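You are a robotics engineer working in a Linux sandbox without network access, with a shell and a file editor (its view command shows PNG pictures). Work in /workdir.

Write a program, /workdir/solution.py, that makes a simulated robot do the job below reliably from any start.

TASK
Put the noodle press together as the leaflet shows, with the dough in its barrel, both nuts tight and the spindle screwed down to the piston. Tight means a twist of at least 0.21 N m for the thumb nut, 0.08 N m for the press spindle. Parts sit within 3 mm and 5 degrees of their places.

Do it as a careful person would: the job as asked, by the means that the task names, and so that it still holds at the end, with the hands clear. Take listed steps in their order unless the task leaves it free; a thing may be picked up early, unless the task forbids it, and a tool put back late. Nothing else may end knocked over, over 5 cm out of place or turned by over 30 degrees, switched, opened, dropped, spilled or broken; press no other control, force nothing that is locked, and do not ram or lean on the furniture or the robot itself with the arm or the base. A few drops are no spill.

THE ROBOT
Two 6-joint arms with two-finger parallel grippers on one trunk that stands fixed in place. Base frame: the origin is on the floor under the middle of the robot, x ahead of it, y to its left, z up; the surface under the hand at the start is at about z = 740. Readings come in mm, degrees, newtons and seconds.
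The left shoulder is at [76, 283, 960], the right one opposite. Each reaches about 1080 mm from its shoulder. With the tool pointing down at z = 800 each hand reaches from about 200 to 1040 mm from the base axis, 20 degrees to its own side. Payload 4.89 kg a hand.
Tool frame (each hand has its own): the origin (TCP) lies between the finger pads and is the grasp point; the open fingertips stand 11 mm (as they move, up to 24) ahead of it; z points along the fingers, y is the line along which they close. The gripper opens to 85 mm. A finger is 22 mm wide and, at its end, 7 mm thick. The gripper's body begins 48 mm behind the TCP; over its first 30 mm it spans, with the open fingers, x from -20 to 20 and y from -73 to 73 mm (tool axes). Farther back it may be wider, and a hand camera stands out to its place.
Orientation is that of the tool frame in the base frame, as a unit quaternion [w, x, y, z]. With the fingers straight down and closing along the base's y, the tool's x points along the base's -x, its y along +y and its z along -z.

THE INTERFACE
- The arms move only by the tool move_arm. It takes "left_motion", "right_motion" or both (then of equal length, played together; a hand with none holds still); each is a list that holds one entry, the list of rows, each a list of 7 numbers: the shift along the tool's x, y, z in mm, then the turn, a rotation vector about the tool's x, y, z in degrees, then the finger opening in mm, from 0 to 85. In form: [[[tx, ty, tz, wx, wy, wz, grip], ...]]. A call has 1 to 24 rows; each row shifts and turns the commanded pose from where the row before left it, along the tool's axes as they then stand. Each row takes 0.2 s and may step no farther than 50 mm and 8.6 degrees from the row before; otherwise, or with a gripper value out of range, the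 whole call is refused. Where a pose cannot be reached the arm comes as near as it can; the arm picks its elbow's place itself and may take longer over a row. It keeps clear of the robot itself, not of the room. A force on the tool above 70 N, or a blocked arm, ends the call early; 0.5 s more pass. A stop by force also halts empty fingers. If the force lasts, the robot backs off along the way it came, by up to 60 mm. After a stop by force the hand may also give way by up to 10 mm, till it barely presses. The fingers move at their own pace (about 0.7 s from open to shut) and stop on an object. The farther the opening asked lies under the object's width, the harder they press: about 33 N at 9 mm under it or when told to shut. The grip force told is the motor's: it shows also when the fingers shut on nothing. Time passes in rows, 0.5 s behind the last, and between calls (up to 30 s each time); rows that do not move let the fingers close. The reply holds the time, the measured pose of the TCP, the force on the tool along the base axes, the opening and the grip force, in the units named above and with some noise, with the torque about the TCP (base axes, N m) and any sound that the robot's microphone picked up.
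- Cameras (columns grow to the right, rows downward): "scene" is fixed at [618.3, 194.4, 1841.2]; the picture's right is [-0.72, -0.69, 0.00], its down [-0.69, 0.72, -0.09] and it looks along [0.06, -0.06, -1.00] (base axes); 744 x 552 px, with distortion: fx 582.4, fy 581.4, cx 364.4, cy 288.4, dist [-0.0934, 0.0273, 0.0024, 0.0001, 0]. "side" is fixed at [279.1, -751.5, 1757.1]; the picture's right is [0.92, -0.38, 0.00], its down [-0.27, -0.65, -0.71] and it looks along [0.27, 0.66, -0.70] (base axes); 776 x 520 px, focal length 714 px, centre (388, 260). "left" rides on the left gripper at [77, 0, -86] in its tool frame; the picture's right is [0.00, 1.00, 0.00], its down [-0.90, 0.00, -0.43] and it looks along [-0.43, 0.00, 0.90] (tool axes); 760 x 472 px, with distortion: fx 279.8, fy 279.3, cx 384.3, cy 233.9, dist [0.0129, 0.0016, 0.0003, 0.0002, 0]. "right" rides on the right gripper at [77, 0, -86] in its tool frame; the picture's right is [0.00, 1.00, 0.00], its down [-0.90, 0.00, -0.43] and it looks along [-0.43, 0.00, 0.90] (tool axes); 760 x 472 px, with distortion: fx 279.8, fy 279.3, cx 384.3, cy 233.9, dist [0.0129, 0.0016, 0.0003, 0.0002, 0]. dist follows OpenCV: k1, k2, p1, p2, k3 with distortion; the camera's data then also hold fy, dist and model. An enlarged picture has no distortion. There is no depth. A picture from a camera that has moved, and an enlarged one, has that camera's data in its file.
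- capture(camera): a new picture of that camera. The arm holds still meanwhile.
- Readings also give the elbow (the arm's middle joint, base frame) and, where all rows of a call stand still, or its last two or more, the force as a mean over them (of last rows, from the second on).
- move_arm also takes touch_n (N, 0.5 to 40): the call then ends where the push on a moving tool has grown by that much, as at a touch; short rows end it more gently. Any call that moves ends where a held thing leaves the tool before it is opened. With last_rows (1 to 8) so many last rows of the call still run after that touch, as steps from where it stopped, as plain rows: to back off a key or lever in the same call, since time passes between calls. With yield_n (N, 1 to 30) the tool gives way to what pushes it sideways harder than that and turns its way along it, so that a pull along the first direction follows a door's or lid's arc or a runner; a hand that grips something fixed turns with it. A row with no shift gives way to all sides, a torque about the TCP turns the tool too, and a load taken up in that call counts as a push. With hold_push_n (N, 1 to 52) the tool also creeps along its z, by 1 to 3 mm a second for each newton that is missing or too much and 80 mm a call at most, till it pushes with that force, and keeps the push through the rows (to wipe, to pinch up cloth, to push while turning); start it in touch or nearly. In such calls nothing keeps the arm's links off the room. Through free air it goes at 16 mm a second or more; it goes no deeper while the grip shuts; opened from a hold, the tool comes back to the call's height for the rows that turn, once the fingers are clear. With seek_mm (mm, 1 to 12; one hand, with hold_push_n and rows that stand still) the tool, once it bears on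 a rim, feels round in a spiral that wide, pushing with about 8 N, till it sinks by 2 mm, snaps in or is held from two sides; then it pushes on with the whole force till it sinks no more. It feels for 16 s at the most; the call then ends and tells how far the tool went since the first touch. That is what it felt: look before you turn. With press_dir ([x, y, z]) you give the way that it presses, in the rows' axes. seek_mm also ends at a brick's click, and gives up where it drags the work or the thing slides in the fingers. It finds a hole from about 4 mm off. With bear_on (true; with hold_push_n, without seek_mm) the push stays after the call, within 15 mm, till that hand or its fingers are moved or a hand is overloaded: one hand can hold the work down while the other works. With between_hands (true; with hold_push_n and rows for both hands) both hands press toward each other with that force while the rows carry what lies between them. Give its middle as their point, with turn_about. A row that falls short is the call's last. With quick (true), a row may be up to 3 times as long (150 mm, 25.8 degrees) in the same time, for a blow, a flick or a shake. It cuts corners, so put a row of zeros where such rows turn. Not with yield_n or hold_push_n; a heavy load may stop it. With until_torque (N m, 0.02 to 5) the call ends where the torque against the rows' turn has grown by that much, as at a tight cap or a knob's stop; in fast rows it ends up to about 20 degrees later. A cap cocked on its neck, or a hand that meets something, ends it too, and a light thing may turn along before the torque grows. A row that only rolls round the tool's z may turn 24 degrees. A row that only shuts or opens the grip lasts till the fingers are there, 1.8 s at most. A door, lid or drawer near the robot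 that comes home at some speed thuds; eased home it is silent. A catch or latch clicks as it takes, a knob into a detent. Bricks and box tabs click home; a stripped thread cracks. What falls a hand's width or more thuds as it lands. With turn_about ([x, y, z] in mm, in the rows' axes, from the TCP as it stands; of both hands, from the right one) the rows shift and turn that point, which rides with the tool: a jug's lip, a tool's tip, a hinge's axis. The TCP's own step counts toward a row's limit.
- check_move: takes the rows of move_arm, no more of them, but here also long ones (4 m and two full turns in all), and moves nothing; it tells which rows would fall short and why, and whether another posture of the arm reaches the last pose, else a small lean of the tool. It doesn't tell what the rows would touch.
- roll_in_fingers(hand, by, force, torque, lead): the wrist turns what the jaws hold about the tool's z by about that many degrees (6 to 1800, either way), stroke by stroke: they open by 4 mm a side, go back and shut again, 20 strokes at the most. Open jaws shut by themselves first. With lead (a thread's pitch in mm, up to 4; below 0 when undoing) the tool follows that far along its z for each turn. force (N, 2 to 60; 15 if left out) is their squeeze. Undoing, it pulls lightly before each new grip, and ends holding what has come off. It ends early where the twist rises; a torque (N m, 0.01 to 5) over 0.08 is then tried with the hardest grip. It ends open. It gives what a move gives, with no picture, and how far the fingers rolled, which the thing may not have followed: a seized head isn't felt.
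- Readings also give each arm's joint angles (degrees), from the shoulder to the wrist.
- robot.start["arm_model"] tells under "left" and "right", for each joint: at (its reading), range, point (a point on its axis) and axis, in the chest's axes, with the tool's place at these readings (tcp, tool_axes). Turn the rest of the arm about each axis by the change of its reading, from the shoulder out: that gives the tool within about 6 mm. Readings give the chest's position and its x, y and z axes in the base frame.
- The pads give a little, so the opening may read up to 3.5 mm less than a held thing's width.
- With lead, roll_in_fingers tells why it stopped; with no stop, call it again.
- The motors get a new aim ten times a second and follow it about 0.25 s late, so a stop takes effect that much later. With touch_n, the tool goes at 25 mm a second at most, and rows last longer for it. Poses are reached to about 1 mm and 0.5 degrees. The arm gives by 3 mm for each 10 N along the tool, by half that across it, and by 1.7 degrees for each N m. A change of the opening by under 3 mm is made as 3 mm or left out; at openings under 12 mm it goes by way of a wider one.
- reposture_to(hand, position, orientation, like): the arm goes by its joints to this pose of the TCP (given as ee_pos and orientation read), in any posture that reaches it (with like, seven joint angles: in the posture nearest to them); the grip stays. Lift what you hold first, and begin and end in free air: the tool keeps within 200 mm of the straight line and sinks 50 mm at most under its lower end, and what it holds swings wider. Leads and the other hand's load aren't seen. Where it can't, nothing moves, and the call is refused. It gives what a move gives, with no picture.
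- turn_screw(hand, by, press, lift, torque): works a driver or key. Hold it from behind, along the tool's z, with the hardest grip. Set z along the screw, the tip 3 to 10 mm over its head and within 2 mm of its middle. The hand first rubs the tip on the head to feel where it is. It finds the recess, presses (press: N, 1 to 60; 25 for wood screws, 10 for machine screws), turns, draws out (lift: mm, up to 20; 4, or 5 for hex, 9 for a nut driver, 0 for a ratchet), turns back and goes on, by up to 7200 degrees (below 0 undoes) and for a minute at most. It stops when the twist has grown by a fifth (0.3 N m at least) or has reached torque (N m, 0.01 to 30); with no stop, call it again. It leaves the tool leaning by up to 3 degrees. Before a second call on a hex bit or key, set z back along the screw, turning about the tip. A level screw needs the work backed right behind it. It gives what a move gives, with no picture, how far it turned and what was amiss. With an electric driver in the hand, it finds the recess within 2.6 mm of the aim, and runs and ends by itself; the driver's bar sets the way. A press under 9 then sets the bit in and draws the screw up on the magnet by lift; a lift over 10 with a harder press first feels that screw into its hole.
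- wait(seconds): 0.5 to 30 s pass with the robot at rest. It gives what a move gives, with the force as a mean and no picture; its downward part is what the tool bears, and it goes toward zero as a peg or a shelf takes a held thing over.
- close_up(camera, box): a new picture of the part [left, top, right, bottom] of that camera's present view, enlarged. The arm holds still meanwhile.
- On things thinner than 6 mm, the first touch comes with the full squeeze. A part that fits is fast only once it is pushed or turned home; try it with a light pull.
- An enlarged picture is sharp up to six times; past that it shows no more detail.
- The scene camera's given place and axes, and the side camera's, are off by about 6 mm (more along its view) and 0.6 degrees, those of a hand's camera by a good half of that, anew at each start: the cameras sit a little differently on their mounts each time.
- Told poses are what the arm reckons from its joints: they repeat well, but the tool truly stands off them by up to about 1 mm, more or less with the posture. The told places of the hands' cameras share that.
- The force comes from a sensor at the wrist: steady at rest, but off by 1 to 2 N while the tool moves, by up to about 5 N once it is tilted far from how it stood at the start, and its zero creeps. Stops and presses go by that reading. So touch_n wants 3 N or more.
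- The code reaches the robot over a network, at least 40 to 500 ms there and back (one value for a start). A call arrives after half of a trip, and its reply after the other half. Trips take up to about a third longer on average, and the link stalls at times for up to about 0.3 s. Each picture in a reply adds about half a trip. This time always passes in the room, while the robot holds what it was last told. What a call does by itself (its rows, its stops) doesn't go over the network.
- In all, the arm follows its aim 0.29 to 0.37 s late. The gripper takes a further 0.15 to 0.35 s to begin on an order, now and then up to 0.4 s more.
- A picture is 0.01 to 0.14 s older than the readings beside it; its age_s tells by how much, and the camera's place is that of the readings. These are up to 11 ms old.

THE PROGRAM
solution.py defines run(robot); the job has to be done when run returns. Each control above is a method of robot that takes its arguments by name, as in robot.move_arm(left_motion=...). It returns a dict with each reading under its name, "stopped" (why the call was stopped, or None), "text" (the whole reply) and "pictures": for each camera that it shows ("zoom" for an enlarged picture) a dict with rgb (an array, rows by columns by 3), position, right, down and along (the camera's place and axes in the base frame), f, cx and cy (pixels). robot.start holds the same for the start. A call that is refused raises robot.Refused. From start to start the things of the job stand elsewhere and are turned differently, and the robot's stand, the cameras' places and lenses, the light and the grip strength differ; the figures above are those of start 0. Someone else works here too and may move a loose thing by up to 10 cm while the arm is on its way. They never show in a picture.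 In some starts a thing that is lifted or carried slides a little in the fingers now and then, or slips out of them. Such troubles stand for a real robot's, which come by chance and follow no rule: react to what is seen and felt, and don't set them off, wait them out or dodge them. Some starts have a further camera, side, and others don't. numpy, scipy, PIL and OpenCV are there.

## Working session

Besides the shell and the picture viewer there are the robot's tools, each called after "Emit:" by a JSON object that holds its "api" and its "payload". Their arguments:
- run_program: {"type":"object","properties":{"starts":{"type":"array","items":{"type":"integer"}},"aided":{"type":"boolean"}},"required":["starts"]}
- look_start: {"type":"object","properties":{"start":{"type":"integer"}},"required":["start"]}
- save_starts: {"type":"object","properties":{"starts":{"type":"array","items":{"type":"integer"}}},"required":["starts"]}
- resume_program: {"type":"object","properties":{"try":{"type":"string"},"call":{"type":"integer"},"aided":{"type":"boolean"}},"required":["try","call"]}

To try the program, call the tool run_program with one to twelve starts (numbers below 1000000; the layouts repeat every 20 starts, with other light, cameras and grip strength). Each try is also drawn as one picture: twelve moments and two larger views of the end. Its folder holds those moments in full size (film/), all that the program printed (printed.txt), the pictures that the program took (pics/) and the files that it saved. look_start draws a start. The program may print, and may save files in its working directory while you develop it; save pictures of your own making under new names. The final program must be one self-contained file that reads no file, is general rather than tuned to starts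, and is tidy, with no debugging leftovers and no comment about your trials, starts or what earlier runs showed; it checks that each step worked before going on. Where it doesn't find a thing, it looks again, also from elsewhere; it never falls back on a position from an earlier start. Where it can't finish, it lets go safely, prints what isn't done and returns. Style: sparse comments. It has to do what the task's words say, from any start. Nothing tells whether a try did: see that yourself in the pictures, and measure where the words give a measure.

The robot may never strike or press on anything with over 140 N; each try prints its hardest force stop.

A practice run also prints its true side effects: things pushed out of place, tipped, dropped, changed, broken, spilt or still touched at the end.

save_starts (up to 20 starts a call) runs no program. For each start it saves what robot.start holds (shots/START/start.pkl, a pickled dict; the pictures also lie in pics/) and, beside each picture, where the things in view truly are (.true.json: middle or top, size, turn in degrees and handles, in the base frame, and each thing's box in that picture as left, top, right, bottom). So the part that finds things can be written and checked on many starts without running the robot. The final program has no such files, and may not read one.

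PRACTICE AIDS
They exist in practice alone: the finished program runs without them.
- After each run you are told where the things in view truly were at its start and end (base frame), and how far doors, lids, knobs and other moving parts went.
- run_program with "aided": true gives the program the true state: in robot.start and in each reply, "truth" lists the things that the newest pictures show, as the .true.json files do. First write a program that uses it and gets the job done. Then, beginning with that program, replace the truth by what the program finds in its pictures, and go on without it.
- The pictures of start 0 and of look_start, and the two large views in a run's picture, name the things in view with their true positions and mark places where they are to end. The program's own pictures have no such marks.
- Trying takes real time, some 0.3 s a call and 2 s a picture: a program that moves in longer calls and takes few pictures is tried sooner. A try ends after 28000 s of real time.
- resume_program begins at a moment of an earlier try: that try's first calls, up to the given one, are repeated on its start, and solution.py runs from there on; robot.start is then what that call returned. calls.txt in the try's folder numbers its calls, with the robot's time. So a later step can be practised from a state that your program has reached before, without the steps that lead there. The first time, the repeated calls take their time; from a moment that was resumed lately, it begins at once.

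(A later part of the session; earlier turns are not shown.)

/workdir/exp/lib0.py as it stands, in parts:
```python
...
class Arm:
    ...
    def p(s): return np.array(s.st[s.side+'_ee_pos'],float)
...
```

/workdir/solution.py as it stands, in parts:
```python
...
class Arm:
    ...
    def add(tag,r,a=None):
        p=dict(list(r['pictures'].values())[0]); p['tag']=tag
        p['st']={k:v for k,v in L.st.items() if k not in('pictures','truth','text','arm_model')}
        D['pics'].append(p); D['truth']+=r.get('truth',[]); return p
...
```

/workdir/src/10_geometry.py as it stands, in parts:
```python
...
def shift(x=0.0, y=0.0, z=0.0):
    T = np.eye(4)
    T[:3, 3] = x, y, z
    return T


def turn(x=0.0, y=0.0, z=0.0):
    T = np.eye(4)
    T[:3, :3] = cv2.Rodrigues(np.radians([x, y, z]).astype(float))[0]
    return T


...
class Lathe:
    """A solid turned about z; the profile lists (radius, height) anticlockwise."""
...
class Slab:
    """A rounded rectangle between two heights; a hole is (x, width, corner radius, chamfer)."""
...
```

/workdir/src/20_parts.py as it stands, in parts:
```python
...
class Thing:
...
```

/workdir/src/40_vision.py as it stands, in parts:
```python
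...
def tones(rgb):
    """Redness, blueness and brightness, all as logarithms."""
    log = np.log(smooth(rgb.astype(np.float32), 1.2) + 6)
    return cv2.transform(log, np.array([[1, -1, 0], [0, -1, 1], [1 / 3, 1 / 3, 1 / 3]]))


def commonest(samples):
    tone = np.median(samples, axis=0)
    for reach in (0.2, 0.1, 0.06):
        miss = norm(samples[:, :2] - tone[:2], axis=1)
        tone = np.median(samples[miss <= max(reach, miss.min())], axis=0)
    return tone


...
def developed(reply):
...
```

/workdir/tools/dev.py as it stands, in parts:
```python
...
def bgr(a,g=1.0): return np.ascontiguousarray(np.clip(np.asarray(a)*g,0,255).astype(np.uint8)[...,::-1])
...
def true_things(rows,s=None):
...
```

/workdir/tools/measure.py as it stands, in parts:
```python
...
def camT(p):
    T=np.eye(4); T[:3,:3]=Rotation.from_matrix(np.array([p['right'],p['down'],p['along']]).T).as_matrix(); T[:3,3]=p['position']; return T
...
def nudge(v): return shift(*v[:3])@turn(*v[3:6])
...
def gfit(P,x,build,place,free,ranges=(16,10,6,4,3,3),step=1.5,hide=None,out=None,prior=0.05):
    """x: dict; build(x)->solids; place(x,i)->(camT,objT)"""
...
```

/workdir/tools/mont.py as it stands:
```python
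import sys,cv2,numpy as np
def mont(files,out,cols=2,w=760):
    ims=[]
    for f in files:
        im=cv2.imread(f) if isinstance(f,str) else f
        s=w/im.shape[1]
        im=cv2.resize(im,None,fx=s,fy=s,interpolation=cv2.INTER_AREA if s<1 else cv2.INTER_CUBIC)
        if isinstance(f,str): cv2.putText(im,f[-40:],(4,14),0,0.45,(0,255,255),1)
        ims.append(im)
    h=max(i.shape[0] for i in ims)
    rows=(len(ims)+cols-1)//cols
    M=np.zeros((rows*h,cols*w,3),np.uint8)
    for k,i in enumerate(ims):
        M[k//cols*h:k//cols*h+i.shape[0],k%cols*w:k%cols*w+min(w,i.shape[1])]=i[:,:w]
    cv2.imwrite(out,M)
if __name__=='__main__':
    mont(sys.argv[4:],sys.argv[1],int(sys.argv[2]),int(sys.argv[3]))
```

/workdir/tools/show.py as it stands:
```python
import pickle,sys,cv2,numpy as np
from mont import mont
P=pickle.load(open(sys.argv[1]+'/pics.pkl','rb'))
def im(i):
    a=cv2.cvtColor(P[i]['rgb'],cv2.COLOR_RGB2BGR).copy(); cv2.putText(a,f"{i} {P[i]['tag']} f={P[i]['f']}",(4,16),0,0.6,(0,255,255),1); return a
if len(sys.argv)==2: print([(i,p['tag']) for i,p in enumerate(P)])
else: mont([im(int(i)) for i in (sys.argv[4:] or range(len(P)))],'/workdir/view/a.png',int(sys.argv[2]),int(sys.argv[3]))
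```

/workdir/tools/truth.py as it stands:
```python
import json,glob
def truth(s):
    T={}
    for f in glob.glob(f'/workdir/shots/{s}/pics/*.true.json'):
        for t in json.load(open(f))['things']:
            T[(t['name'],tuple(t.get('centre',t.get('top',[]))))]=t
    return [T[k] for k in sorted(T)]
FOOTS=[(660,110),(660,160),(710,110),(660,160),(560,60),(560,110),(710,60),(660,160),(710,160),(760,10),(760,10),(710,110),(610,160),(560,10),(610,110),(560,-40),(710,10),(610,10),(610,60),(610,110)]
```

Emit:
{"api": "run_program", "payload": {"starts": [30,31,32,33,34,35,36,37,38,39], "aided": true}}

```text
start 30: the program ran to its end; ended at 15 s after 15 calls; force stops 0; side effects: none; picture: runs/013_start30/film.png
truly, at the start (base frame, mm): steel dish middle [610.0, -375.0, 755.0], turned -111.0 degrees; column middle [830.0, 386.0, 847.0], turned -91.0 degrees; spacer tube middle [803.0, -252.0, 787.0], turned -72.0 degrees; column middle [829.0, 331.0, 847.0], turned -91.0 degrees; spacer tube middle [855.0, -315.0, 787.0], turned -58.0 degrees; cradle plate middle [579.0, 238.0, 760.0], turned -116.0 degrees; bridge bar middle [704.0, 244.0, 765.0], turned 76.0 degrees; brass die middle [588.0, -193.0, 750.0], turned 80.0 degrees; barrel middle [807.0, -190.0, 771.0], turned -156.0 degrees; dough roll middle [737.0, -334.0, 769.0], turned -80.0 degrees; piston middle [610.0, -15.0, 758.0], turned 36.0 degrees; thumb nut middle [661.0, -104.0, 748.0], turned -168.0 degrees; thumb nut middle [868.0, -373.0, 748.0], turned -20.0 degrees; press spindle middle [890.0, 242.0, 754.0], turned 100.0 degrees; plate rest middle [618.0, 219.0, 748.0], turned -116.0 degrees; press foot middle [760.0, 10.0, 759.0], turned -90.0 degrees
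truly, at the end (base frame, mm): steel dish middle [610.0, -375.0, 755.0], turned -111.0 degrees; column middle [830.0, 386.0, 847.0], turned -91.0 degrees; spacer tube middle [803.0, -252.0, 787.0], turned -72.0 degrees; column middle [829.0, 331.0, 847.0], turned -91.0 degrees; spacer tube middle [855.0, -315.0, 787.0], turned -58.0 degrees; cradle plate middle [579.0, 238.0, 760.0], turned -116.0 degrees; bridge bar middle [704.0, 244.0, 765.0], turned 76.0 degrees; brass die middle [588.0, -193.0, 750.0], turned 80.0 degrees; barrel middle [807.0, -190.0, 771.0], turned -156.0 degrees; dough roll middle [737.0, -334.0, 769.0], turned -80.0 degrees; piston middle [610.0, -15.0, 758.0], turned 36.0 degrees; thumb nut middle [661.0, -104.0, 748.0], turned -168.0 degrees; thumb nut middle [868.0, -373.0, 748.0], turned -20.0 degrees; press spindle middle [890.0, 242.0, 754.0], turned 100.0 degrees
 t 6.8 p [ 219.5  299.6 1059.2] F [ 0.  -0.3  0.3] M [ 0.05  0.   -0.01] w 85.2 gf 0.1 q [-5.2, -52.3, 0.0, 130.4, 78.2, 89.9, -5.2] stop None
 t 6.8 p [ 220.8 -300.8 1059.8] F [-0.3 -0.6 -0.3] M [ 0.12 -0.02 -0.01] w 85.2 gf 0.1 q [-5.3, -52.2, 0.0, 130.3, 78.5, 90.1, -5.2] stop None

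start 31: the program ran to its end; ended at 4 s after 11 calls; force stops 0; side effects: none; picture: runs/013_start31/film.png
truly, at the start (base frame, mm): steel dish middle [551.0, 138.0, 755.0], turned 65.0 degrees; column middle [813.0, 486.0, 847.0], turned -105.0 degrees; spacer tube middle [861.0, -203.0, 787.0], turned -109.0 degrees; column middle [798.0, 433.0, 847.0], turned -105.0 degrees; spacer tube middle [855.0, -126.0, 787.0], turned -68.0 degrees; cradle plate middle [516.0, 301.0, 760.0], turned -91.0 degrees; bridge bar middle [609.0, 299.0, 767.0], turned -91.0 degrees; brass die middle [541.0, -356.0, 750.0], turned 103.0 degrees; barrel middle [837.0, 127.0, 771.0], turned 156.0 degrees; dough roll middle [622.0, -198.0, 769.0], turned -72.0 degrees; piston middle [732.0, -208.0, 758.0], turned -49.0 degrees; thumb nut middle [812.0, -39.0, 748.0], turned 63.0 degrees; thumb nut middle [719.0, -320.0, 748.0], turned 33.0 degrees; press spindle middle [835.0, 301.0, 754.0], turned 51.0 degrees; saucer middle [622.0, -198.0, 746.0], turned -72.0 degrees; plate rest middle [559.0, 300.0, 748.0], turned -91.0 degrees
truly, at the end (base frame, mm): steel dish middle [551.0, 138.0, 755.0], turned 65.0 degrees; column middle [813.0, 486.0, 847.0], turned -105.0 degrees; spacer tube middle [861.0, -203.0, 787.0], turned -109.0 degrees; column middle [798.0, 433.0, 847.0], turned -105.0 degrees; spacer tube middle [855.0, -126.0, 787.0], turned -68.0 degrees; cradle plate middle [516.0, 301.0, 760.0], turned -91.0 degrees; bridge bar middle [609.0, 299.0, 767.0], turned -91.0 degrees; brass die middle [541.0, -356.0, 750.0], turned 103.0 degrees; barrel middle [837.0, 127.0, 771.0], turned 156.0 degrees; dough roll middle [622.0, -198.0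, 769.0], turned -72.0 degrees; piston middle [732.0, -208.0, 758.0], turned -49.0 degrees; thumb nut middle [812.0, -39.0, 748.0], turned 63.0 degrees; thumb nut middle [719.0, -320.0, 748.0], turned 33.0 degrees; press spindle middle [835.0, 301.0, 754.0], turned 51.0 degrees
 t 3.5 p [ 219.6  299.7 1060. ] F [ 0.4 -0.1  0.3] M [0.02 0.04 0.  ] w 85.1 gf 0.0 q [-5.1, -52.2, 0.0, 130.3, 78.2, 90.0, -5.1] stop None
 t 3.5 p [ 220.4 -299.2 1059.4] F [0.7 0.2 0. ] M [-0.03  0.12 -0.01] w 85.1 gf 0.1 q [-5.0, -52.1, 0.0, 130.3, 78.4, 89.9, -5.0] stop None

start 32: the program ran to its end; ended at 9 s after 15 calls; force stops 0; side effects: none; picture: runs/013_start32/film.png
truly, at the start (base frame, mm): steel dish middle [413.0, -25.0, 755.0], turned 88.0 degrees; column middle [677.0, 535.0, 847.0], turned -97.0 degrees; spacer tube middle [688.0, -41.0, 787.0], turned -80.0 degrees; column middle [671.0, 480.0, 847.0], turned -97.0 degrees; spacer tube middle [562.0, -233.0, 787.0], turned -93.0 degrees; cradle plate middle [462.0, 411.0, 760.0], turned -83.0 degrees; bridge bar middle [512.0, 203.0, 751.0], turned 84.0 degrees; brass die middle [527.0, 3.0, 750.0], turned 178.0 degrees; barrel middle [419.0, 243.0, 771.0], turned 165.0 degrees; dough roll middle [585.0, -115.0, 769.0], turned -125.0 degrees; piston middle [785.0, -76.0, 758.0], turned 147.0 degrees; thumb nut middle [400.0, -114.0, 748.0], turned 81.0 degrees; thumb nut middle [464.0, -141.0, 748.0], turned -56.0 degrees; press spindle middle [778.0, 559.0, 754.0], turned 142.0 degrees; plate rest middle [505.0, 416.0, 748.0], turned -83.0 degrees; saucer middle [585.0, -115.0, 746.0], turned -125.0 degrees
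truly, at the end (base frame, mm): steel dish middle [413.0, -25.0, 755.0], turned 88.0 degrees; column middle [677.0, 535.0, 847.0], turned -97.0 degrees; spacer tube middle [688.0, -41.0, 787.0], turned -80.0 degrees; column middle [671.0, 480.0, 847.0], turned -97.0 degrees; spacer tube middle [562.0, -233.0, 787.0], turned -93.0 degrees; cradle plate middle [462.0, 411.0, 760.0], turned -83.0 degrees; bridge bar middle [512.0, 203.0, 751.0], turned 84.0 degrees; brass die middle [527.0, 3.0, 750.0], turned 178.0 degrees; barrel middle [419.0, 243.0, 771.0], turned 165.0 degrees; dough roll middle [585.0, -115.0, 769.0], turned -125.0 degrees; piston middle [785.0, -76.0, 758.0], turned 147.0 degrees; thumb nut middle [400.0, -114.0, 748.0], turned 81.0 degrees; thumb nut middle [464.0, -141.0, 748.0], turned -56.0 degrees; press spindle middle [778.0, 559.0, 754.0], turned 142.0 degrees; plate rest middle [505.0, 416.0, 748.0], turned -83.0 degrees
 t 5.0 p [ 219.4  300.5 1059.8] F [ 0.   1.2 -0.1] M [-0.18  0.    0.01] w 85.3 gf 0.0 q [-5.4, -52.3, 0.0, 130.2, 78.0, 90.0, -5.5] stop None
 t 5.0 p [ 219.8 -298.9 1058.8] F [ 0.   0.1 -0.3] M [0.   0.01 0.  ] w 85.3 gf 0.0 q [-4.9, -52.2, 0.0, 130.4, 78.5, 89.9, -4.9] stop None

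start 33: the program ran to its end; ended at 5 s after 11 calls; force stops 0; side effects: none; picture: runs/013_start33/film.png
truly, at the start (base frame, mm): steel dish middle [407.0, -456.0, 755.0], turned -149.0 degrees; column middle [624.0, 386.0, 847.0], turned -90.0 degrees; spacer tube middle [565.0, -226.0, 787.0], turned -117.0 degrees; column middle [624.0, 331.0, 847.0], turned -90.0 degrees; spacer tube middle [766.0, -225.0, 787.0], turned -109.0 degrees; cradle plate middle [432.0, 282.0, 760.0], turned -61.0 degrees; bridge bar middle [446.0, 95.0, 751.0], turned -88.0 degrees; brass die middle [350.0, -13.0, 750.0], turned -144.0 degrees; barrel middle [606.0, -150.0, 771.0], turned -152.0 degrees; dough roll middle [561.0, -359.0, 769.0], turned -81.0 degrees; piston middle [510.0, -223.0, 758.0], turned 115.0 degrees; thumb nut middle [430.0, -192.0, 748.0], turned -51.0 degrees; thumb nut middle [431.0, -320.0, 748.0], turned 123.0 degrees; press spindle middle [680.0, 390.0, 754.0], turned -106.0 degrees; saucer middle [561.0, -359.0, 746.0], turned -81.0 degrees; leaflet middle [799.0, 23.0, 873.0], turned -86.0 degrees
truly, at the end (base frame, mm): steel dish middle [407.0, -456.0, 755.0], turned -149.0 degrees; column middle [624.0, 386.0, 847.0], turned -90.0 degrees; spacer tube middle [565.0, -226.0, 787.0], turned -117.0 degrees; column middle [624.0, 331.0, 847.0], turned -90.0 degrees; spacer tube middle [766.0, -225.0, 787.0], turned -109.0 degrees; cradle plate middle [432.0, 282.0, 760.0], turned -61.0 degrees; bridge bar middle [446.0, 95.0, 751.0], turned -88.0 degrees; brass die middle [350.0, -13.0, 750.0], turned -144.0 degrees; barrel middle [606.0, -150.0, 771.0], turned -152.0 degrees; dough roll middle [561.0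, -359.0, 769.0], turned -81.0 degrees; piston middle [510.0, -223.0, 758.0], turned 115.0 degrees; thumb nut middle [430.0, -192.0, 748.0], turned -51.0 degrees; thumb nut middle [431.0, -320.0, 748.0], turned 123.0 degrees; press spindle middle [680.0, 390.0, 754.0], turned -106.0 degrees; plate rest middle [470.0, 303.0, 748.0], turned -61.0 degrees
 t 3.5 p [ 221.4  299.9 1058.8] F [ 0.2  0.3 -0.2] M [-0.05  0.01  0.02] w 85.3 gf 0.1 q [-5.3, -52.1, 0.0, 130.4, 78.5, 89.9, -5.3] stop None
 t 3.5 p [ 220.2 -299.3 1059.8] F [ 0.5 -0.4 -0.4] M [ 0.08  0.05 -0.01] w 85.3 gf 0.1 q [-4.9, -52.0, 0.0, 130.2, 78.3, 90.1, -4.8] stop None

start 34: the program ran to its end; ended at 5 s after 11 calls; force stops 0; side effects: none; picture: runs/013_start34/film.png
truly, at the start (base frame, mm): steel dish middle [440.0, 138.0, 755.0], turned -85.0 degrees; column middle [713.0, 475.0, 847.0], turned -78.0 degrees; spacer tube middle [756.0, -198.0, 787.0], turned -65.0 degrees; column middle [725.0, 421.0, 847.0], turned -78.0 degrees; spacer tube middle [722.0, -250.0, 787.0], turned -100.0 degrees; cradle plate middle [451.0, 330.0, 760.0], turned -99.0 degrees; bridge bar middle [543.0, 316.0, 767.0], turned -99.0 degrees; brass die middle [742.0, 33.0, 750.0], turned -82.0 degrees; barrel middle [651.0, -54.0, 771.0], turned -95.0 degrees; dough roll middle [593.0, -306.0, 769.0], turned -115.0 degrees; piston middle [489.0, -120.0, 758.0], turned -23.0 degrees; thumb nut middle [588.0, -37.0, 748.0], turned 176.0 degrees; thumb nut middle [675.0, -192.0, 748.0], turned 149.0 degrees; press spindle middle [764.0, 223.0, 754.0], turned 121.0 degrees; saucer middle [593.0, -306.0, 746.0], turned -115.0 degrees; plate rest middle [494.0, 324.0, 748.0], turned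 -99.0 degrees
truly, at the end (base frame, mm): steel dish middle [440.0, 138.0, 755.0], turned -85.0 degrees; column middle [713.0, 475.0, 847.0], turned -78.0 degrees; spacer tube middle [756.0, -198.0, 787.0], turned -65.0 degrees; column middle [725.0, 421.0, 847.0], turned -78.0 degrees; spacer tube middle [722.0, -250.0, 787.0], turned -100.0 degrees; cradle plate middle [451.0, 330.0, 760.0], turned -99.0 degrees; bridge bar middle [543.0, 316.0, 767.0], turned -99.0 degrees; brass die middle [742.0, 33.0, 750.0], turned -82.0 degrees; barrel middle [651.0, -54.0, 771.0], turned -95.0 degrees; dough roll middle [593.0, -306.0, 769.0], turned -115.0 degrees; piston middle [489.0, -120.0, 758.0], turned -23.0 degrees; thumb nut middle [588.0, -37.0, 748.0], turned 176.0 degrees; thumb nut middle [675.0, -192.0, 748.0], turned 149.0 degrees; press spindle middle [764.0, 223.0, 754.0], turned 121.0 degrees; plate rest middle [494.0, 324.0, 748.0], turned -99.0 degrees
 t 3.6 p [ 219.4  299.6 1059.8] F [0.3 0.5 0. ] M [-0.06  0.05  0.01] w 85.1 gf 0.1 q [-5.2, -52.3, 0.0, 130.3, 78.1, 90.0, -5.2] stop None
 t 3.6 p [ 220.5 -300.1 1059.9] F [ 0.5  0.3 -0.3] M [-0.05  0.08  0.  ] w 85.1 gf 0.1 q [-5.3, -52.1, 0.0, 130.2, 78.3, 89.9, -5.3] stop None

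start 35: the program ran to its end; ended at 9 s after 15 calls; force stops 0; side effects: none; picture: runs/013_start35/film.png
truly, at the start (base frame, mm): steel dish middle [489.0, -235.0, 755.0], turned 80.0 degrees; column middle [674.0, 329.0, 847.0], turned -96.0 degrees; spacer tube middle [637.0, -254.0, 787.0], turned -76.0 degrees; column middle [668.0, 274.0, 847.0], turned -96.0 degrees; spacer tube middle [696.0, -374.0, 787.0], turned -98.0 degrees; cradle plate middle [437.0, 235.0, 760.0], turned -91.0 degrees; bridge bar middle [355.0, 188.0, 751.0], turned -93.0 degrees; brass die middle [392.0, 29.0, 750.0], turned -78.0 degrees; barrel middle [672.0, -185.0, 771.0], turned 158.0 degrees; dough roll middle [550.0, -416.0, 769.0], turned -119.0 degrees; piston middle [394.0, -57.0, 758.0], turned 178.0 degrees; thumb nut middle [595.0, -189.0, 748.0], turned 79.0 degrees; thumb nut middle [388.0, -268.0, 748.0], turned 98.0 degrees; press spindle middle [608.0, 172.0, 775.0], turned 20.0 degrees; saucer middle [550.0, -416.0, 746.0], turned -119.0 degrees; plate rest middle [480.0, 235.0, 748.0], turned -91.0 degrees
truly, at the end (base frame, mm): steel dish middle [489.0, -235.0, 755.0], turned 80.0 degrees; column middle [674.0, 329.0, 847.0], turned -96.0 degrees; spacer tube middle [637.0, -254.0, 787.0], turned -76.0 degrees; column middle [668.0, 274.0, 847.0], turned -96.0 degrees; spacer tube middle [696.0, -374.0, 787.0], turned -98.0 degrees; cradle plate middle [437.0, 235.0, 760.0], turned -91.0 degrees; bridge bar middle [355.0, 188.0, 751.0], turned -93.0 degrees; brass die middle [392.0, 29.0, 750.0], turned -78.0 degrees; barrel middle [672.0, -185.0, 771.0], turned 158.0 degrees; dough roll middle [550.0, -416.0,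 769.0], turned -119.0 degrees; piston middle [394.0, -57.0, 758.0], turned 178.0 degrees; thumb nut middle [595.0, -189.0, 748.0], turned 79.0 degrees; thumb nut middle [388.0, -268.0, 748.0], turned 98.0 degrees; press spindle middle [608.0, 172.0, 775.0], turned 20.0 degrees; plate rest middle [480.0, 235.0, 748.0], turned -91.0 degrees
 t 5.3 p [ 218.8  299.7 1060.3] F [0.1 0.  0.3] M [ 0.    0.   -0.02] w 85.0 gf 0.2 q [-5.3, -52.4, 0.0, 130.2, 78.0, 89.9, -5.2] stop None
 t 5.3 p [ 219.6 -299.  1058.9] F [0.7 0.5 0.1] M [-0.06  0.11  0.  ] w 85.0 gf 0.0 q [-4.8, -52.1, 0.0, 130.4, 78.4, 90.0, -4.8] stop None

start 36: the program ran to its end; ended at 5 s after 11 calls; force stops 0; side effects: none; picture: runs/013_start36/film.png
truly, at the start (base frame, mm): steel dish middle [570.0, -451.0, 755.0], turned -142.0 degrees; column middle [835.0, 386.0, 847.0], turned -90.0 degrees; spacer tube middle [781.0, -178.0, 787.0], turned -55.0 degrees; column middle [835.0, 331.0, 847.0], turned -90.0 degrees; spacer tube middle [767.0, -283.0, 787.0], turned -97.0 degrees; cradle plate middle [640.0, 353.0, 760.0], turned -110.0 degrees; bridge bar middle [727.0, 322.0, 767.0], turned -110.0 degrees; brass die middle [589.0, -36.0, 750.0], turned 161.0 degrees; barrel middle [530.0, -245.0, 771.0], turned -76.0 degrees; dough roll middle [673.0, -299.0, 769.0], turned -93.0 degrees; piston middle [488.0, -79.0, 758.0], turned 8.0 degrees; thumb nut middle [923.0, -316.0, 748.0], turned 27.0 degrees; thumb nut middle [883.0, -165.0, 748.0], turned 60.0 degrees; press spindle middle [846.0, 68.0, 754.0], turned 91.0 degrees; saucer middle [673.0, -299.0, 746.0], turned -93.0 degrees; plate rest middle [680.0, 339.0, 748.0], turned -110.0 degrees
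truly, at the end (base frame, mm): steel dish middle [570.0, -451.0, 755.0], turned -142.0 degrees; column middle [835.0, 386.0, 847.0], turned -90.0 degrees; spacer tube middle [781.0, -178.0, 787.0], turned -55.0 degrees; column middle [835.0, 331.0, 847.0], turned -90.0 degrees; spacer tube middle [767.0, -283.0, 787.0], turned -97.0 degrees; cradle plate middle [640.0, 353.0, 760.0], turned -110.0 degrees; bridge bar middle [727.0, 322.0, 767.0], turned -110.0 degrees; brass die middle [589.0, -36.0, 750.0], turned 161.0 degrees; barrel middle [530.0, -245.0, 771.0], turned -76.0 degrees; dough roll middle [673.0, -299.0, 769.0], turned -93.0 degrees; piston middle [488.0, -79.0, 758.0], turned 8.0 degrees; thumb nut middle [923.0, -316.0, 748.0], turned 27.0 degrees; thumb nut middle [883.0, -165.0, 748.0], turned 60.0 degrees; press spindle middle [846.0, 68.0, 754.0], turned 91.0 degrees
 t 3.6 p [ 219.6  299.7 1060.1] F [-0.2 -1.   0.3] M [ 0.14 -0.02  0.  ] w 85.0 gf 0.2 q [-5.3, -52.4, 0.0, 130.3, 78.1, 89.8, -5.4] stop None
 t 3.6 p [ 220.3 -301.4 1060. ] F [0.3 0.1 0.8] M [-0.02  0.05  0.02] w 85.0 gf 0.1 q [-5.7, -52.3, 0.0, 130.2, 78.1, 90.0, -5.6] stop None

start 37: the program ran to its end; ended at 7 s after 11 calls; force stops 0; side effects: none; picture: runs/013_start37/film.png
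truly, at the start (base frame, mm): steel dish middle [457.0, -175.0, 755.0], turned 175.0 degrees; column middle [703.0, 355.0, 847.0], turned -86.0 degrees; spacer tube middle [672.0, -295.0, 787.0], turned -129.0 degrees; column middle [707.0, 300.0, 847.0], turned -86.0 degrees; spacer tube middle [637.0, -381.0, 787.0], turned -74.0 degrees; cradle plate middle [454.0, 200.0, 760.0], turned -67.0 degrees; bridge bar middle [484.0, 306.0, 762.0], turned 110.0 degrees; brass die middle [754.0, -340.0, 750.0], turned 3.0 degrees; barrel middle [464.0, -51.0, 771.0], turned 25.0 degrees; dough roll middle [579.0, -254.0, 769.0], turned -107.0 degrees; piston middle [618.0, -145.0, 758.0], turned -153.0 degrees; thumb nut middle [499.0, -388.0, 748.0], turned -145.0 degrees; thumb nut middle [695.0, -171.0, 748.0], turned 118.0 degrees; press spindle middle [664.0, 200.0, 754.0], turned 6.0 degrees; saucer middle [579.0, -254.0, 746.0], turned -107.0 degrees; plate rest middle [494.0, 218.0, 748.0], turned -67.0 degrees
truly, at the end (base frame, mm): steel dish middle [457.0, -175.0, 755.0], turned 175.0 degrees; column middle [703.0, 355.0, 847.0], turned -86.0 degrees; spacer tube middle [672.0, -295.0, 787.0], turned -129.0 degrees; column middle [707.0, 300.0, 847.0], turned -86.0 degrees; spacer tube middle [637.0, -381.0, 787.0], turned -74.0 degrees; cradle plate middle [454.0, 200.0, 760.0], turned -67.0 degrees; bridge bar middle [484.0, 306.0, 762.0], turned 110.0 degrees; brass die middle [754.0, -340.0, 750.0], turned 3.0 degrees; barrel middle [464.0, -51.0, 771.0], turned 25.0 degrees; dough roll middle [579.0, -254.0, 769.0], turned -107.0 degrees; piston middle [618.0, -145.0, 758.0], turned -153.0 degrees; thumb nut middle [499.0, -388.0, 748.0],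 turned -145.0 degrees; thumb nut middle [695.0, -171.0, 748.0], turned 118.0 degrees; press spindle middle [664.0, 200.0, 754.0], turned 6.0 degrees; plate rest middle [494.0, 218.0, 748.0], turned -67.0 degrees
 t 3.6 p [ 219.6  300.4 1059.5] F [ 1.   0.6 -0.3] M [-0.06  0.16  0.  ] w 85.2 gf 0.1 q [-5.4, -52.3, 0.0, 130.3, 78.2, 89.9, -5.4] stop None
 t 3.6 p [ 220.3 -298.6 1059.6] F [-0.2  0.   0.1] M [ 0.03 -0.04  0.02] w 85.2 gf 0.0 q [-4.8, -52.0, 0.0, 130.3, 78.4, 89.9, -4.8] stop None

start 38: the program ran to its end; ended at 11 s after 15 calls; force stops 0; side effects: none; picture: runs/013_start38/film.png
truly, at the start (base frame, mm): steel dish middle [447.0, 65.0, 755.0], turned -9.0 degrees; column middle [721.0, 401.0, 847.0], turned -78.0 degrees; spacer tube middle [629.0, -185.0, 787.0], turned -78.0 degrees; column middle [732.0, 347.0, 847.0], turned -78.0 degrees; spacer tube middle [662.0, -258.0, 787.0], turned -85.0 degrees; cradle plate middle [489.0, 318.0, 760.0], turned -103.0 degrees; bridge bar middle [579.0, 297.0, 767.0], turned -103.0 degrees; brass die middle [739.0, 118.0, 750.0], turned -6.0 degrees; barrel middle [736.0, 14.0, 771.0], turned 68.0 degrees; dough roll middle [488.0, -229.0, 769.0], turned -97.0 degrees; piston middle [428.0, -24.0, 758.0], turned 5.0 degrees; thumb nut middle [576.0, -290.0, 748.0], turned 176.0 degrees; thumb nut middle [425.0, -388.0, 748.0], turned -35.0 degrees; press spindle middle [721.0, 476.0, 754.0], turned -172.0 degrees; saucer middle [488.0, -229.0, 746.0], turned -97.0 degrees; column holder middle [735.0, 332.0, 759.0], turned -78.0 degrees
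truly, at the end (base frame, mm): steel dish middle [447.0, 65.0, 755.0], turned -9.0 degrees; column middle [721.0, 401.0, 847.0], turned -78.0 degrees; spacer tube middle [629.0, -185.0, 787.0], turned -78.0 degrees; column middle [732.0, 347.0, 847.0], turned -78.0 degrees; spacer tube middle [662.0, -258.0, 787.0], turned -85.0 degrees; cradle plate middle [489.0, 318.0, 760.0], turned -103.0 degrees; bridge bar middle [579.0, 297.0, 767.0], turned -103.0 degrees; brass die middle [739.0, 118.0, 750.0], turned -6.0 degrees; barrel middle [736.0, 14.0, 771.0], turned 68.0 degrees; dough roll middle [488.0, -229.0, 769.0], turned -97.0 degrees; piston middle [428.0, -24.0, 758.0], turned 5.0 degrees; thumb nut middle [576.0, -290.0, 748.0], turned 176.0 degrees; thumb nut middle [425.0, -388.0, 748.0], turned -35.0 degrees; press spindle middle [721.0, 476.0, 754.0], turned -172.0 degrees; saucer middle [488.0, -229.0, 746.0], turned -97.0 degrees; plate rest middle [531.0, 309.0, 748.0], turned -103.0 degrees
-39 is not a number from 0 to 520
 t 5.5 p [ 218.8  300.3 1059.6] F [-0.4 -0.1  0.3] M [ 0.01 -0.04  0.01] w 85.1 gf 0.1 q [-5.3, -52.4, 0.0, 130.3, 78.1, 90.0, -5.3] stop None
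 t 5.5 p [ 219.4 -299.7 1060.4] F [ 0.8 -0.1  0. ] M [0.01 0.12 0.  ] w 85.1 gf 0.1 q [-5.2, -52.3, 0.0, 130.2, 78.1, 90.0, -5.2] stop None

start 39: the program ran to its end; ended at 10 s after 15 calls; force stops 0; side effects: none; picture: runs/013_start39/film.png
truly, at the start (base frame, mm): steel dish middle [466.0, 3.0, 755.0], turned 139.0 degrees; column middle [692.0, 444.0, 847.0], turned -104.0 degrees; spacer tube middle [777.0, -117.0, 787.0], turned -66.0 degrees; column middle [679.0, 390.0, 847.0], turned -104.0 degrees; spacer tube middle [724.0, -187.0, 787.0], turned -62.0 degrees; cradle plate middle [482.0, 380.0, 760.0], turned -90.0 degrees; bridge bar middle [422.0, 372.0, 751.0], turned -91.0 degrees; brass die middle [495.0, -118.0, 750.0], turned 6.0 degrees; barrel middle [751.0, 162.0, 771.0], turned -132.0 degrees; dough roll middle [471.0, -280.0, 769.0], turned -99.0 degrees; piston middle [641.0, -54.0, 758.0], turned 178.0 degrees; thumb nut middle [405.0, -136.0, 748.0], turned 133.0 degrees; thumb nut middle [576.0, -54.0, 748.0], turned 19.0 degrees; press spindle middle [463.0, 214.0, 754.0], turned 76.0 degrees; plate rest middle [525.0, 380.0, 748.0], turned -90.0 degrees; column holder middle [675.0, 376.0, 759.0], turned -104.0 degrees
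truly, at the end (base frame, mm): steel dish middle [466.0, 3.0, 755.0], turned 139.0 degrees; column middle [692.0, 444.0, 847.0], turned -104.0 degrees; spacer tube middle [777.0, -117.0, 787.0], turned -66.0 degrees; column middle [679.0, 390.0, 847.0], turned -104.0 degrees; spacer tube middle [724.0, -187.0, 787.0], turned -62.0 degrees; cradle plate middle [482.0, 380.0, 760.0], turned -90.0 degrees; bridge bar middle [422.0, 372.0, 751.0], turned -91.0 degrees; brass die middle [495.0, -118.0, 750.0], turned 6.0 degrees; barrel middle [751.0, 162.0, 771.0], turned -132.0 degrees; dough roll middle [471.0, -280.0, 769.0], turned -99.0 degrees; piston middle [641.0, -54.0, 758.0], turned 178.0 degrees; thumb nut middle [405.0, -136.0, 748.0], turned 133.0 degrees; thumb nut middle [576.0, -54.0, 748.0], turned 19.0 degrees; press spindle middle [463.0, 214.0, 754.0], turned 76.0 degrees; saucer middle [471.0, -280.0, 746.0], turned -99.0 degrees; plate rest middle [525.0, 380.0, 748.0], turned -90.0 degrees
-22 is not a number from 0 to 520
 t 5.2 p [ 220.   300.1 1060.2] F [ 0.9 -0.9  0.4] M [0.14 0.11 0.  ] w 85.1 gf 0.1 q [-5.3, -52.2, 0.0, 130.2, 78.1, 90.0, -5.3] stop None
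 t 5.2 p [ 220.3 -300.1 1059.6] F [ 0.3  0.  -0.2] M [0.   0.06 0.  ] w 85.1 gf 0.1 q [-5.6, -52.3, 0.0, 130.3, 78.2, 89.8, -5.6] stop None
```

```bash
cd /workdir; cp /tmp/b.py tools/survey_test.py; cd tools; for r in 005_start11 006_start18 007_start18 008_start18 010_start18 011_start18; do echo $r; python3 show.py ../runs/$r; done; python3 - <<'E'
import sys; sys.path.insert(0,'/workdir/tools')
from truth import *
seen=set()
for s in range(20):
  for t in truth(s):
    if t['name'] not in seen and t.get('tilt',0)<1: seen.add(t['name']); print(t['name'],t.get('size'))
E
```

```text
005_start11
[(0, 'foot'), (1, 'footfull'), (2, 'foot'), (3, 'footfull'), (4, 'foot'), (5, 'footfull'), (6, 'foot'), (7, 'footfull'), (8, 'foot'), (9, 'socket'), (10, 'socket'), (11, 'brass die'), (12, 'brass die'), (13, 'brass die at'), (14, 'brass die shut'), (15, 'brass die held'), (16, 'brass die side'), (17, 'brass die under'), (18, 'thumb nut'), (19, 'thumb nut'), (20, 'thumb nut at'), (21, 'thumb nut shut'), (22, 'thumb nut held'), (23, 'thumb nut side'), (24, 'thumb nut under'), (25, 'piston'), (26, 'piston'), (27, 'piston at'), (28, 'piston shut'), (29, 'piston held'), (30, 'piston side'), (31, 'piston under'), (32, 'spacer tube'), (33, 'spacer tube'), (34, 'spacer tube at'), (35, 'spacer tube shut'), (36, 'spacer tube held'), (37, 'spacer tube side'), (38, 'spacer tube under'), (39, 'barrel'), (40, 'barrel'), (41, 'barrel at'), (42, 'barrel shut'), (43, 'barrel held'), (44, 'barrel side'), (45, 'barrel under'), (46, 'dough roll'), (47, 'dough roll'), (48, 'dough roll at'), (49, 'dough roll shut'), (50, 'dough roll held'), (51, 'dough roll side'), (52, 'dough roll under')]
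006_start18
[(0, 'foot'), (1, 'foot'), (2, 'foot'), (3, 'foot'), (4, 'dish'), (5, 'dish'), (6, 'dish shut'), (7, 'dish held'), (8, 'dish side'), (9, 'dish over'), (10, 'col'), (11, 'col above'), (12, 'col shut'), (13, 'col side'), (14, 'col side'), (15, 'col over'), (16, 'col'), (17, 'col above'), (18, 'col shut'), (19, 'col over'), (20, 'cols')]
007_start18
[(0, 'col over'), (1, 'col over'), (2, 'spindle'), (3, 'spindle'), (4, 'cols'), (5, 'cols'), (6, 'plate'), (7, 'plate'), (8, 'plate shut'), (9, 'plate held'), (10, 'plate over')]
008_start18
[(0, 'die'), (1, 'die held'), (2, 'die over'), (3, 'die let'), (4, 'barrel'), (5, 'barrel held'), (6, 'barrel over'), (7, 'barrel let'), (8, 'dough'), (9, 'dough held'), (10, 'dough over'), (11, 'dough let'), (12, 'piston'), (13, 'piston held'), (14, 'piston over'), (15, 'piston let'), (16, 'spacer'), (17, 'spacer held'), (18, 'spacer over'), (19, 'spacer let'), (20, 'spacer'), (21, 'spacer held'), (22, 'spacer over'), (23, 'spacer let'), (24, 'bar shut'), (25, 'bar over'), (26, 'bar on'), (27, 'bar on'), (28, 'nut over')]
010_start18
[(0, 'spindle shut'), (1, 'spindle held'), (2, 'spindle over')]
011_start18
[(0, 'spindle over boss'), (1, 'spindle in boss'), (2, 'spindle let'), (3, 'spindle top'), (4, 'spindle hub')]
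barrel [49.0, 49.0, 62.0]
brass die [54.0, 54.0, 21.0]
bridge bar [168.0, 32.0, 22.0]
column [18.0, 18.0, 198.0]
column holder [210.0, 70.0, 38.0]
cradle plate [168.0, 56.0, 8.0]
dough roll [33.0, 33.0, 50.0]
piston [37.0, 37.0, 36.0]
plate rest [92.0, 150.0, 16.0]
spacer tube [22.0, 22.0, 94.0]
steel dish [92.0, 90.0, 29.0]
thumb nut [30.0, 30.0, 17.0]
saucer [84.0, 82.0, 12.0]
press foot [190.0, 120.0, 38.0]
```

```bash
cd /workdir && cat > /tmp/a.py <<'E'
import sys; sys.path.insert(0,'/workdir/tools')
from dev import *
def L(r): return pickle.load(open(f'/workdir/runs/{r}/pics.pkl','rb'))
A=L('007_start18');B=L('008_start18');C=L('011_start18');D=L('005_start11')
mont([bgr(p['rgb'],1.3) for p in (A[2],A[3],A[6],A[7],B[26],B[27],C[2],C[3],D[46])],'/workdir/view/a.png',3,660)
E
python3 /tmp/a.py; grep -h '"press spindle"' -A12 shots/0/pics/*side.true.json | head -30 | tr -d '\n '
```

```text
{"time_s":0.0,"things":[{"name":"steeldish","centre":[797.0,94.0,755.0],"size":[92.0,90.0,29.0],"yaw":168.0,"tilt":0,"foot_top_z":[740.0,769.0],"box":[453,255,491,293]},{"name":"column","centre":[746.0,455.0,847.0],"size":[18.0,18.0,198.0],"yaw":-100.0,"tilt":0,"foot_top_z":[748.0,946.0]},{"name":"spacertube","centre":[848.0,-122.0,787.0],"size":[22.0,22.0,94.0],"yaw":-63.0,"tilt":0,"foot_top_z":[740.0,834.0],"box":[541,314,562,358]},{"name":"column","centre":[737.0,401.0,847.0],"size":[18.0,18.0,198.0],"yaw":-100.0,"tilt":0,"foot_top_z":[748.0,946.0]},{"name":"spacertube","centre":[632.0,-126.0,787.0],"size":[22.0,22.0,94.0],"yaw":-78.0,"tilt":0,"foot_top_z":[740.0,834.0],"box":[433,355,448,400]},{"name":"cradleplate","centre":[509.0,416.0,760.0],"size":[168.0,56.0,8.0],"yaw":-119.0,"tilt":0,"foot_top_z":[756.0,764.0],"box":[257,207,282,240]},{"name":"bridgebar","centre":[683.0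,539.0,751.0],"size":[168.0,32.0,22.0],"yaw":7.0,"tilt":0,"foot_top_z":[740.0,762.0]},{"name":"brassdie","centre":[713.0,-89.0,750.0],"size":[54.0,54.0,21.0],"yaw":-158.0,"tilt":0,"foot_top_z":[740.0,761.0],"box":[456,344,488,373]},{"name":"barrel","centre":[488.0,-30.0,771.0],"size":[49.0,49.0,62.0],"yaw":128.0,"tilt":0,"foot_top_z":[740.0,802.0],"box":[323,345,353,389]},{"name":"doughroll","centre":[654.0,-276.0,769.0],"size":[33.0,33.0,50.0],"yaw":-123.0,"tilt":0,"foot_top_z":[744.0,794.0],"box":[483,437,507,470]},{"name":"piston","centre":[794.0,-41.0,758.0],"size":[37.0,37.0,36.0],"yaw":38.0,"tilt":0,"foot_top_z":[740.0,776.0],"box":[488,314,509,337]},{"name":"thumbnut","centre":[590.0,-70.0,748.0],"size":[30.0,30.0,17.0],"yaw":-113.0,"tilt":0,"foot_top_z":[740.0,757.0],"box":[394,364,412,383]},{"name":"thumbnut","centre":[485.0,-211.0,748.0],"size":[30.0,30.0,17.0],"yaw":57.0,"tilt":0,"foot_top_z":[740.0,757.0],"box":[367,452,387,474]},{"name":"pressspindle","centre":[813.0,272.0,754.0],"size":[28.0,115.0,92.0],"yaw":-172.0,"tilt":90,"foot_top_z":[740.0,768.0],"box":[424,198,465,230]},{"name":"columnholder","centre":[734.0,386.0,759.0],"size":[210.0,70.0,38.0],"yaw":-100.0,"tilt":0,"foot_top_z":[740.0,778.0]},{"name":"platerest","centre":[546.0,395.0,748.0],"size":[92.0,150.0,16.0],"yaw":-119.0,"tilt":0,"foot_top_z":[740.0,756.0]}]}
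```

View /workdir/view/a.png

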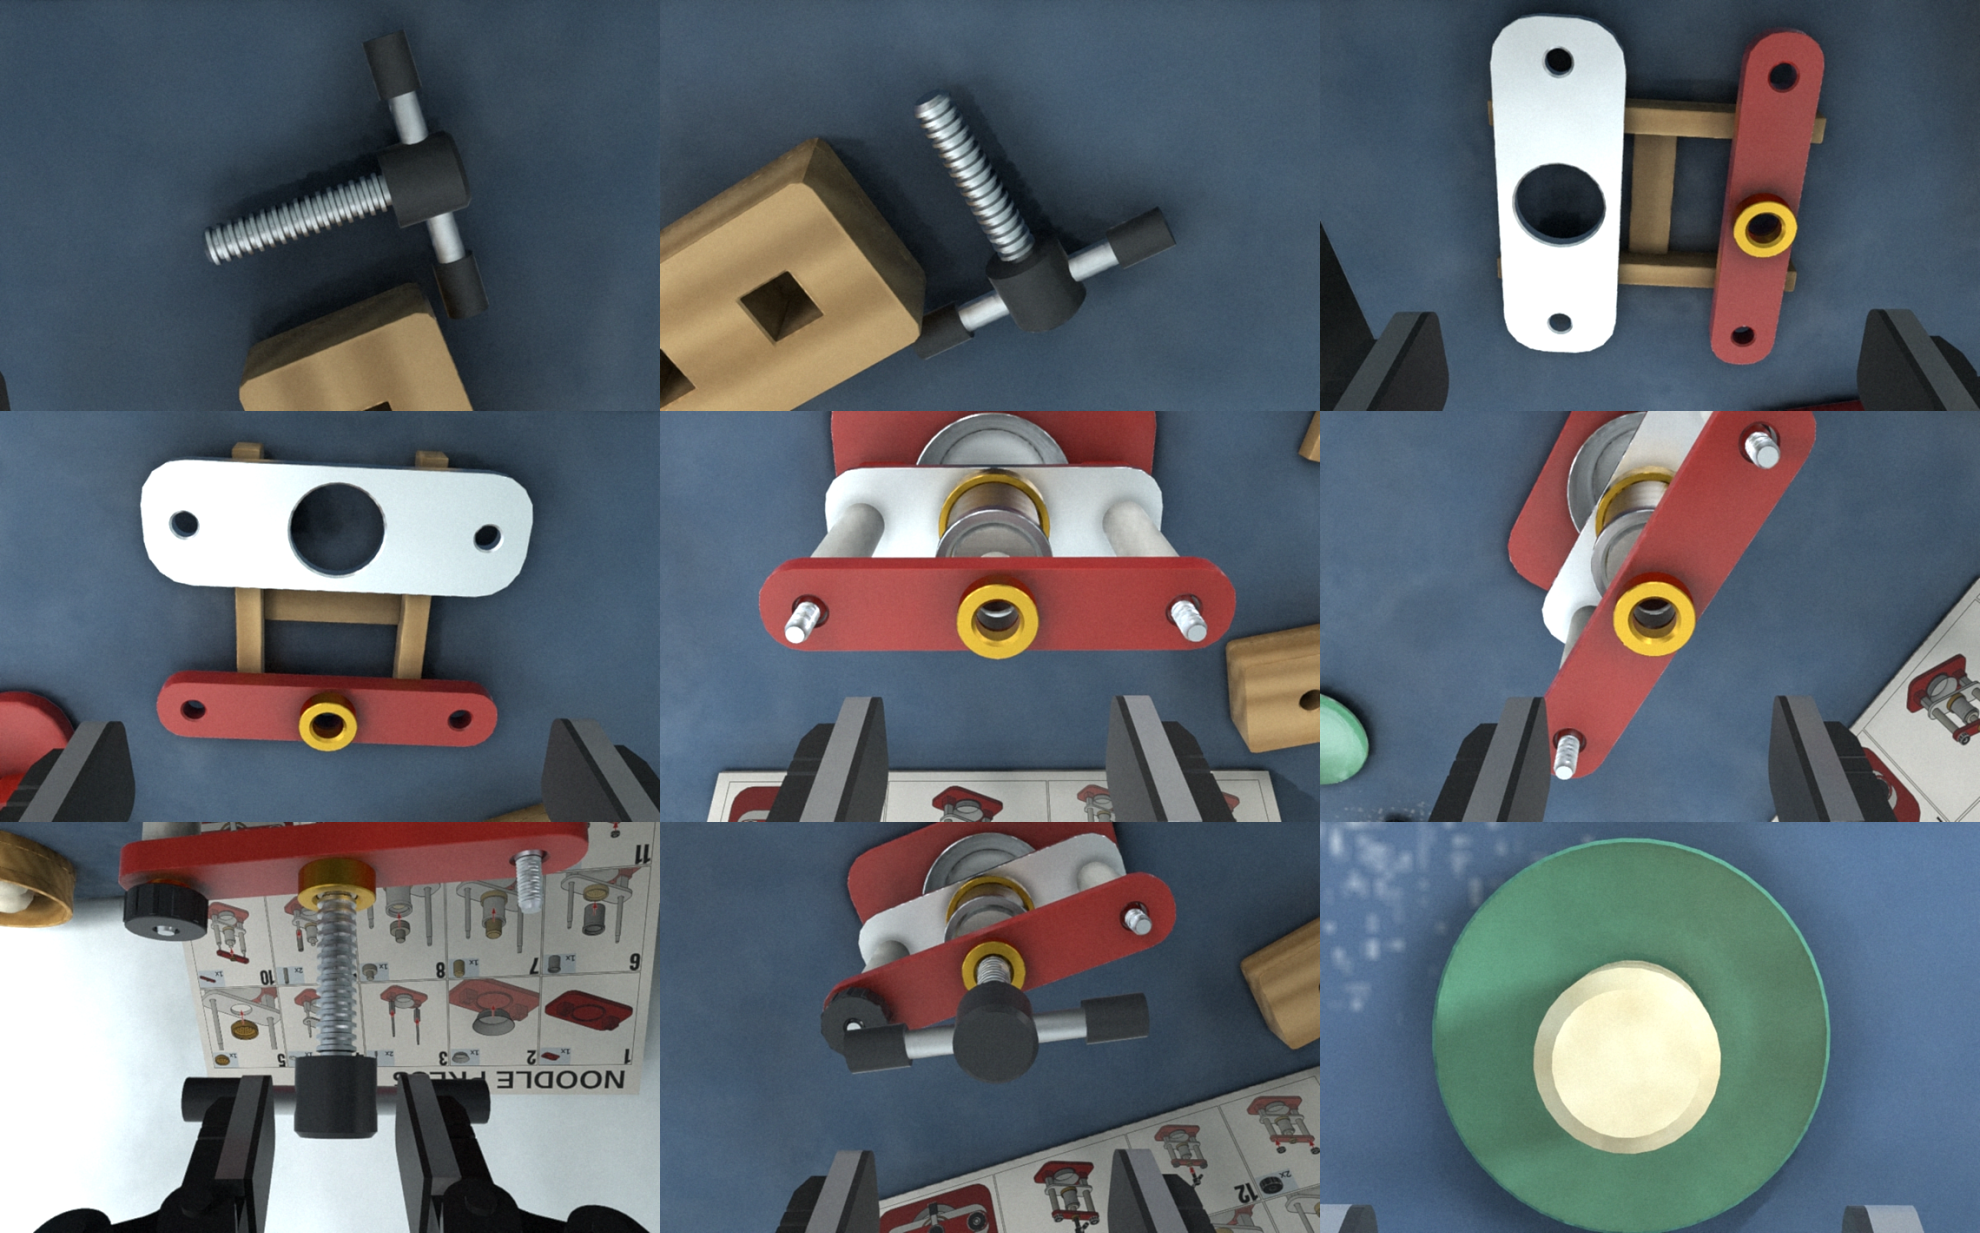

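```bash
cd /workdir && cat > /tmp/a.py <<'E'
import sys; sys.path.insert(0,'/workdir/tools')
from measure import *
def L(r): return pickle.load(open(f'/workdir/runs/{r}/pics.pkl','rb'))
A=L('007_start18');B=L('008_start18');C=L('011_start18');D=L('005_start11')
th=true_things(truth(18),18)
def tp(k): return [t for t in th if t.kind==k][0].pose
def pic(p):
    q=developed({'pictures':{'a':p}}); q.table_tone=commonest(q.tones[::8,::8].reshape(-1,3)); return q
def init(P,k,poses): return [fit([Thing(k,T)],[pic(p)],[5,5,3,2,2,4]).pose for p,T in zip(P,poses)]
def free(n): return [f'_{i}{j}' for i in range(n) for j in range(6)]
def run(P,k,poses,x,build,out,fixed=()):
    T=init(P,k,poses)
    return gfit(P,x,build,lambda x,i:(camT(P[i]),T[i]@nudge([x[f'_{i}{j}'] for j in range(6)])),[a for a in x if a not in fixed]+free(len(P)),out=out,ranges=(10,8,6,4,3,3))
def sp(x):
    H=shift(z=x['hz'])@turn(x=90)
    return [rod("steel", x['rt'], 0, x['h0'],1.5), rod("black", 14, x['h0'], x['h1'], 1.5), rod("steel", x['rr'], -x['c0']-1, x['c0']+1, frame=H),rod("black", x['rc'], -x['c1'], -x['c0'], frame=H), rod("black", x['rc'], x['c0'], x['c1'], frame=H)]
print(tp('spindle'))
run([A[2],A[3]],'spindle',[tp('spindle')]*2,dict(hz=79,rt=6.7,h0=64.5,h1=92,rr=5,rc=7.5,c0=33,c1=55),sp,'/tmp/1.png',['h1'])
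run([A[6],A[7]],'plate',[tp('plate')]*2,dict(c=20,d=11,D=40,ch=.8),lambda x:[Slab("light", 168, 56, 0, 8, x['c'], [(-66, x['d'], x['d']/2, 0), (0, x['D'], x['D']/2, 0), (66, x['d'], x['d']/2, 0)])],'/tmp/2.png',['ch'])
run([A[6],B[26]],'bar',[tp('bar'),shift(610,60,922)@turn(z=90)],dict(c=15,d=12,ro=13.5,ri=7.5,rc=9),lambda x:[Slab("red", 168, 32, 0, 12, x['c'], [(-66, x['d'], x['d']/2, 0), (0, 15, 7.5, 0), (66, x['d'], x['d']/2, 0)]),Lathe("brass", [(x['ri'], 12), (x['ro'], 12), (x['ro'], 22), (x['rc'], 22), (x['ri'], 22-x['rc']+x['ri'])])],'/tmp/3.png')
mont([cv2.imread(f'/tmp/{i}.png') for i in (1,2,3)],'/workdir/view/a.png',1,1900)
E
python3 /tmp/a.py
```

```text
[[ -0.     0.14   0.99 675.2 ]
 [ -0.    -0.99   0.14 469.56]
 [  1.     0.     0.   754.  ]
 [  0.     0.     0.     1.  ]]
rms [0.79 0.79]
{'hz': 79.71, 'rt': 6.86, 'h0': 65.1, 'rr': 4.9, 'rc': 7.18, 'c0': 31.19, 'c1': 55.19, '_00': -3.31, '_01': 0.63, '_02': -0.47, '_03': 0.1, '_04': 1.67, '_05': -0.09, '_10': -2.64, '_11': 1.12, '_12': 0.94, '_13': 0.41, '_14': -0.2, '_15': 0.46}
rms [0.45 0.5 ]
{'c': 20.59, 'd': 11.91, 'D': 42.36, '_00': 0.37, '_01': -0.14, '_02': -0.98, '_03': 0.26, '_04': -0.27, '_05': 0.02, '_10': 0.16, '_11': -0.01, '_12': -0.24, '_13': -0.67, '_14': 0.43, '_15': 0.11}
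rms [0.44 0.57]
{'c': 13.69, 'd': 12.49, 'ro': 13.87, 'ri': 7.64, 'rc': 9.02, '_00': 0.75, '_01': 0.34, '_02': -1.51, '_03': -0.07, '_04': 0.01, '_05': 0.02, '_10': -0.0, '_11': -0.34, '_12': -1.1, '_13': 0.31, '_14': 0.06, '_15': -0.02}
```

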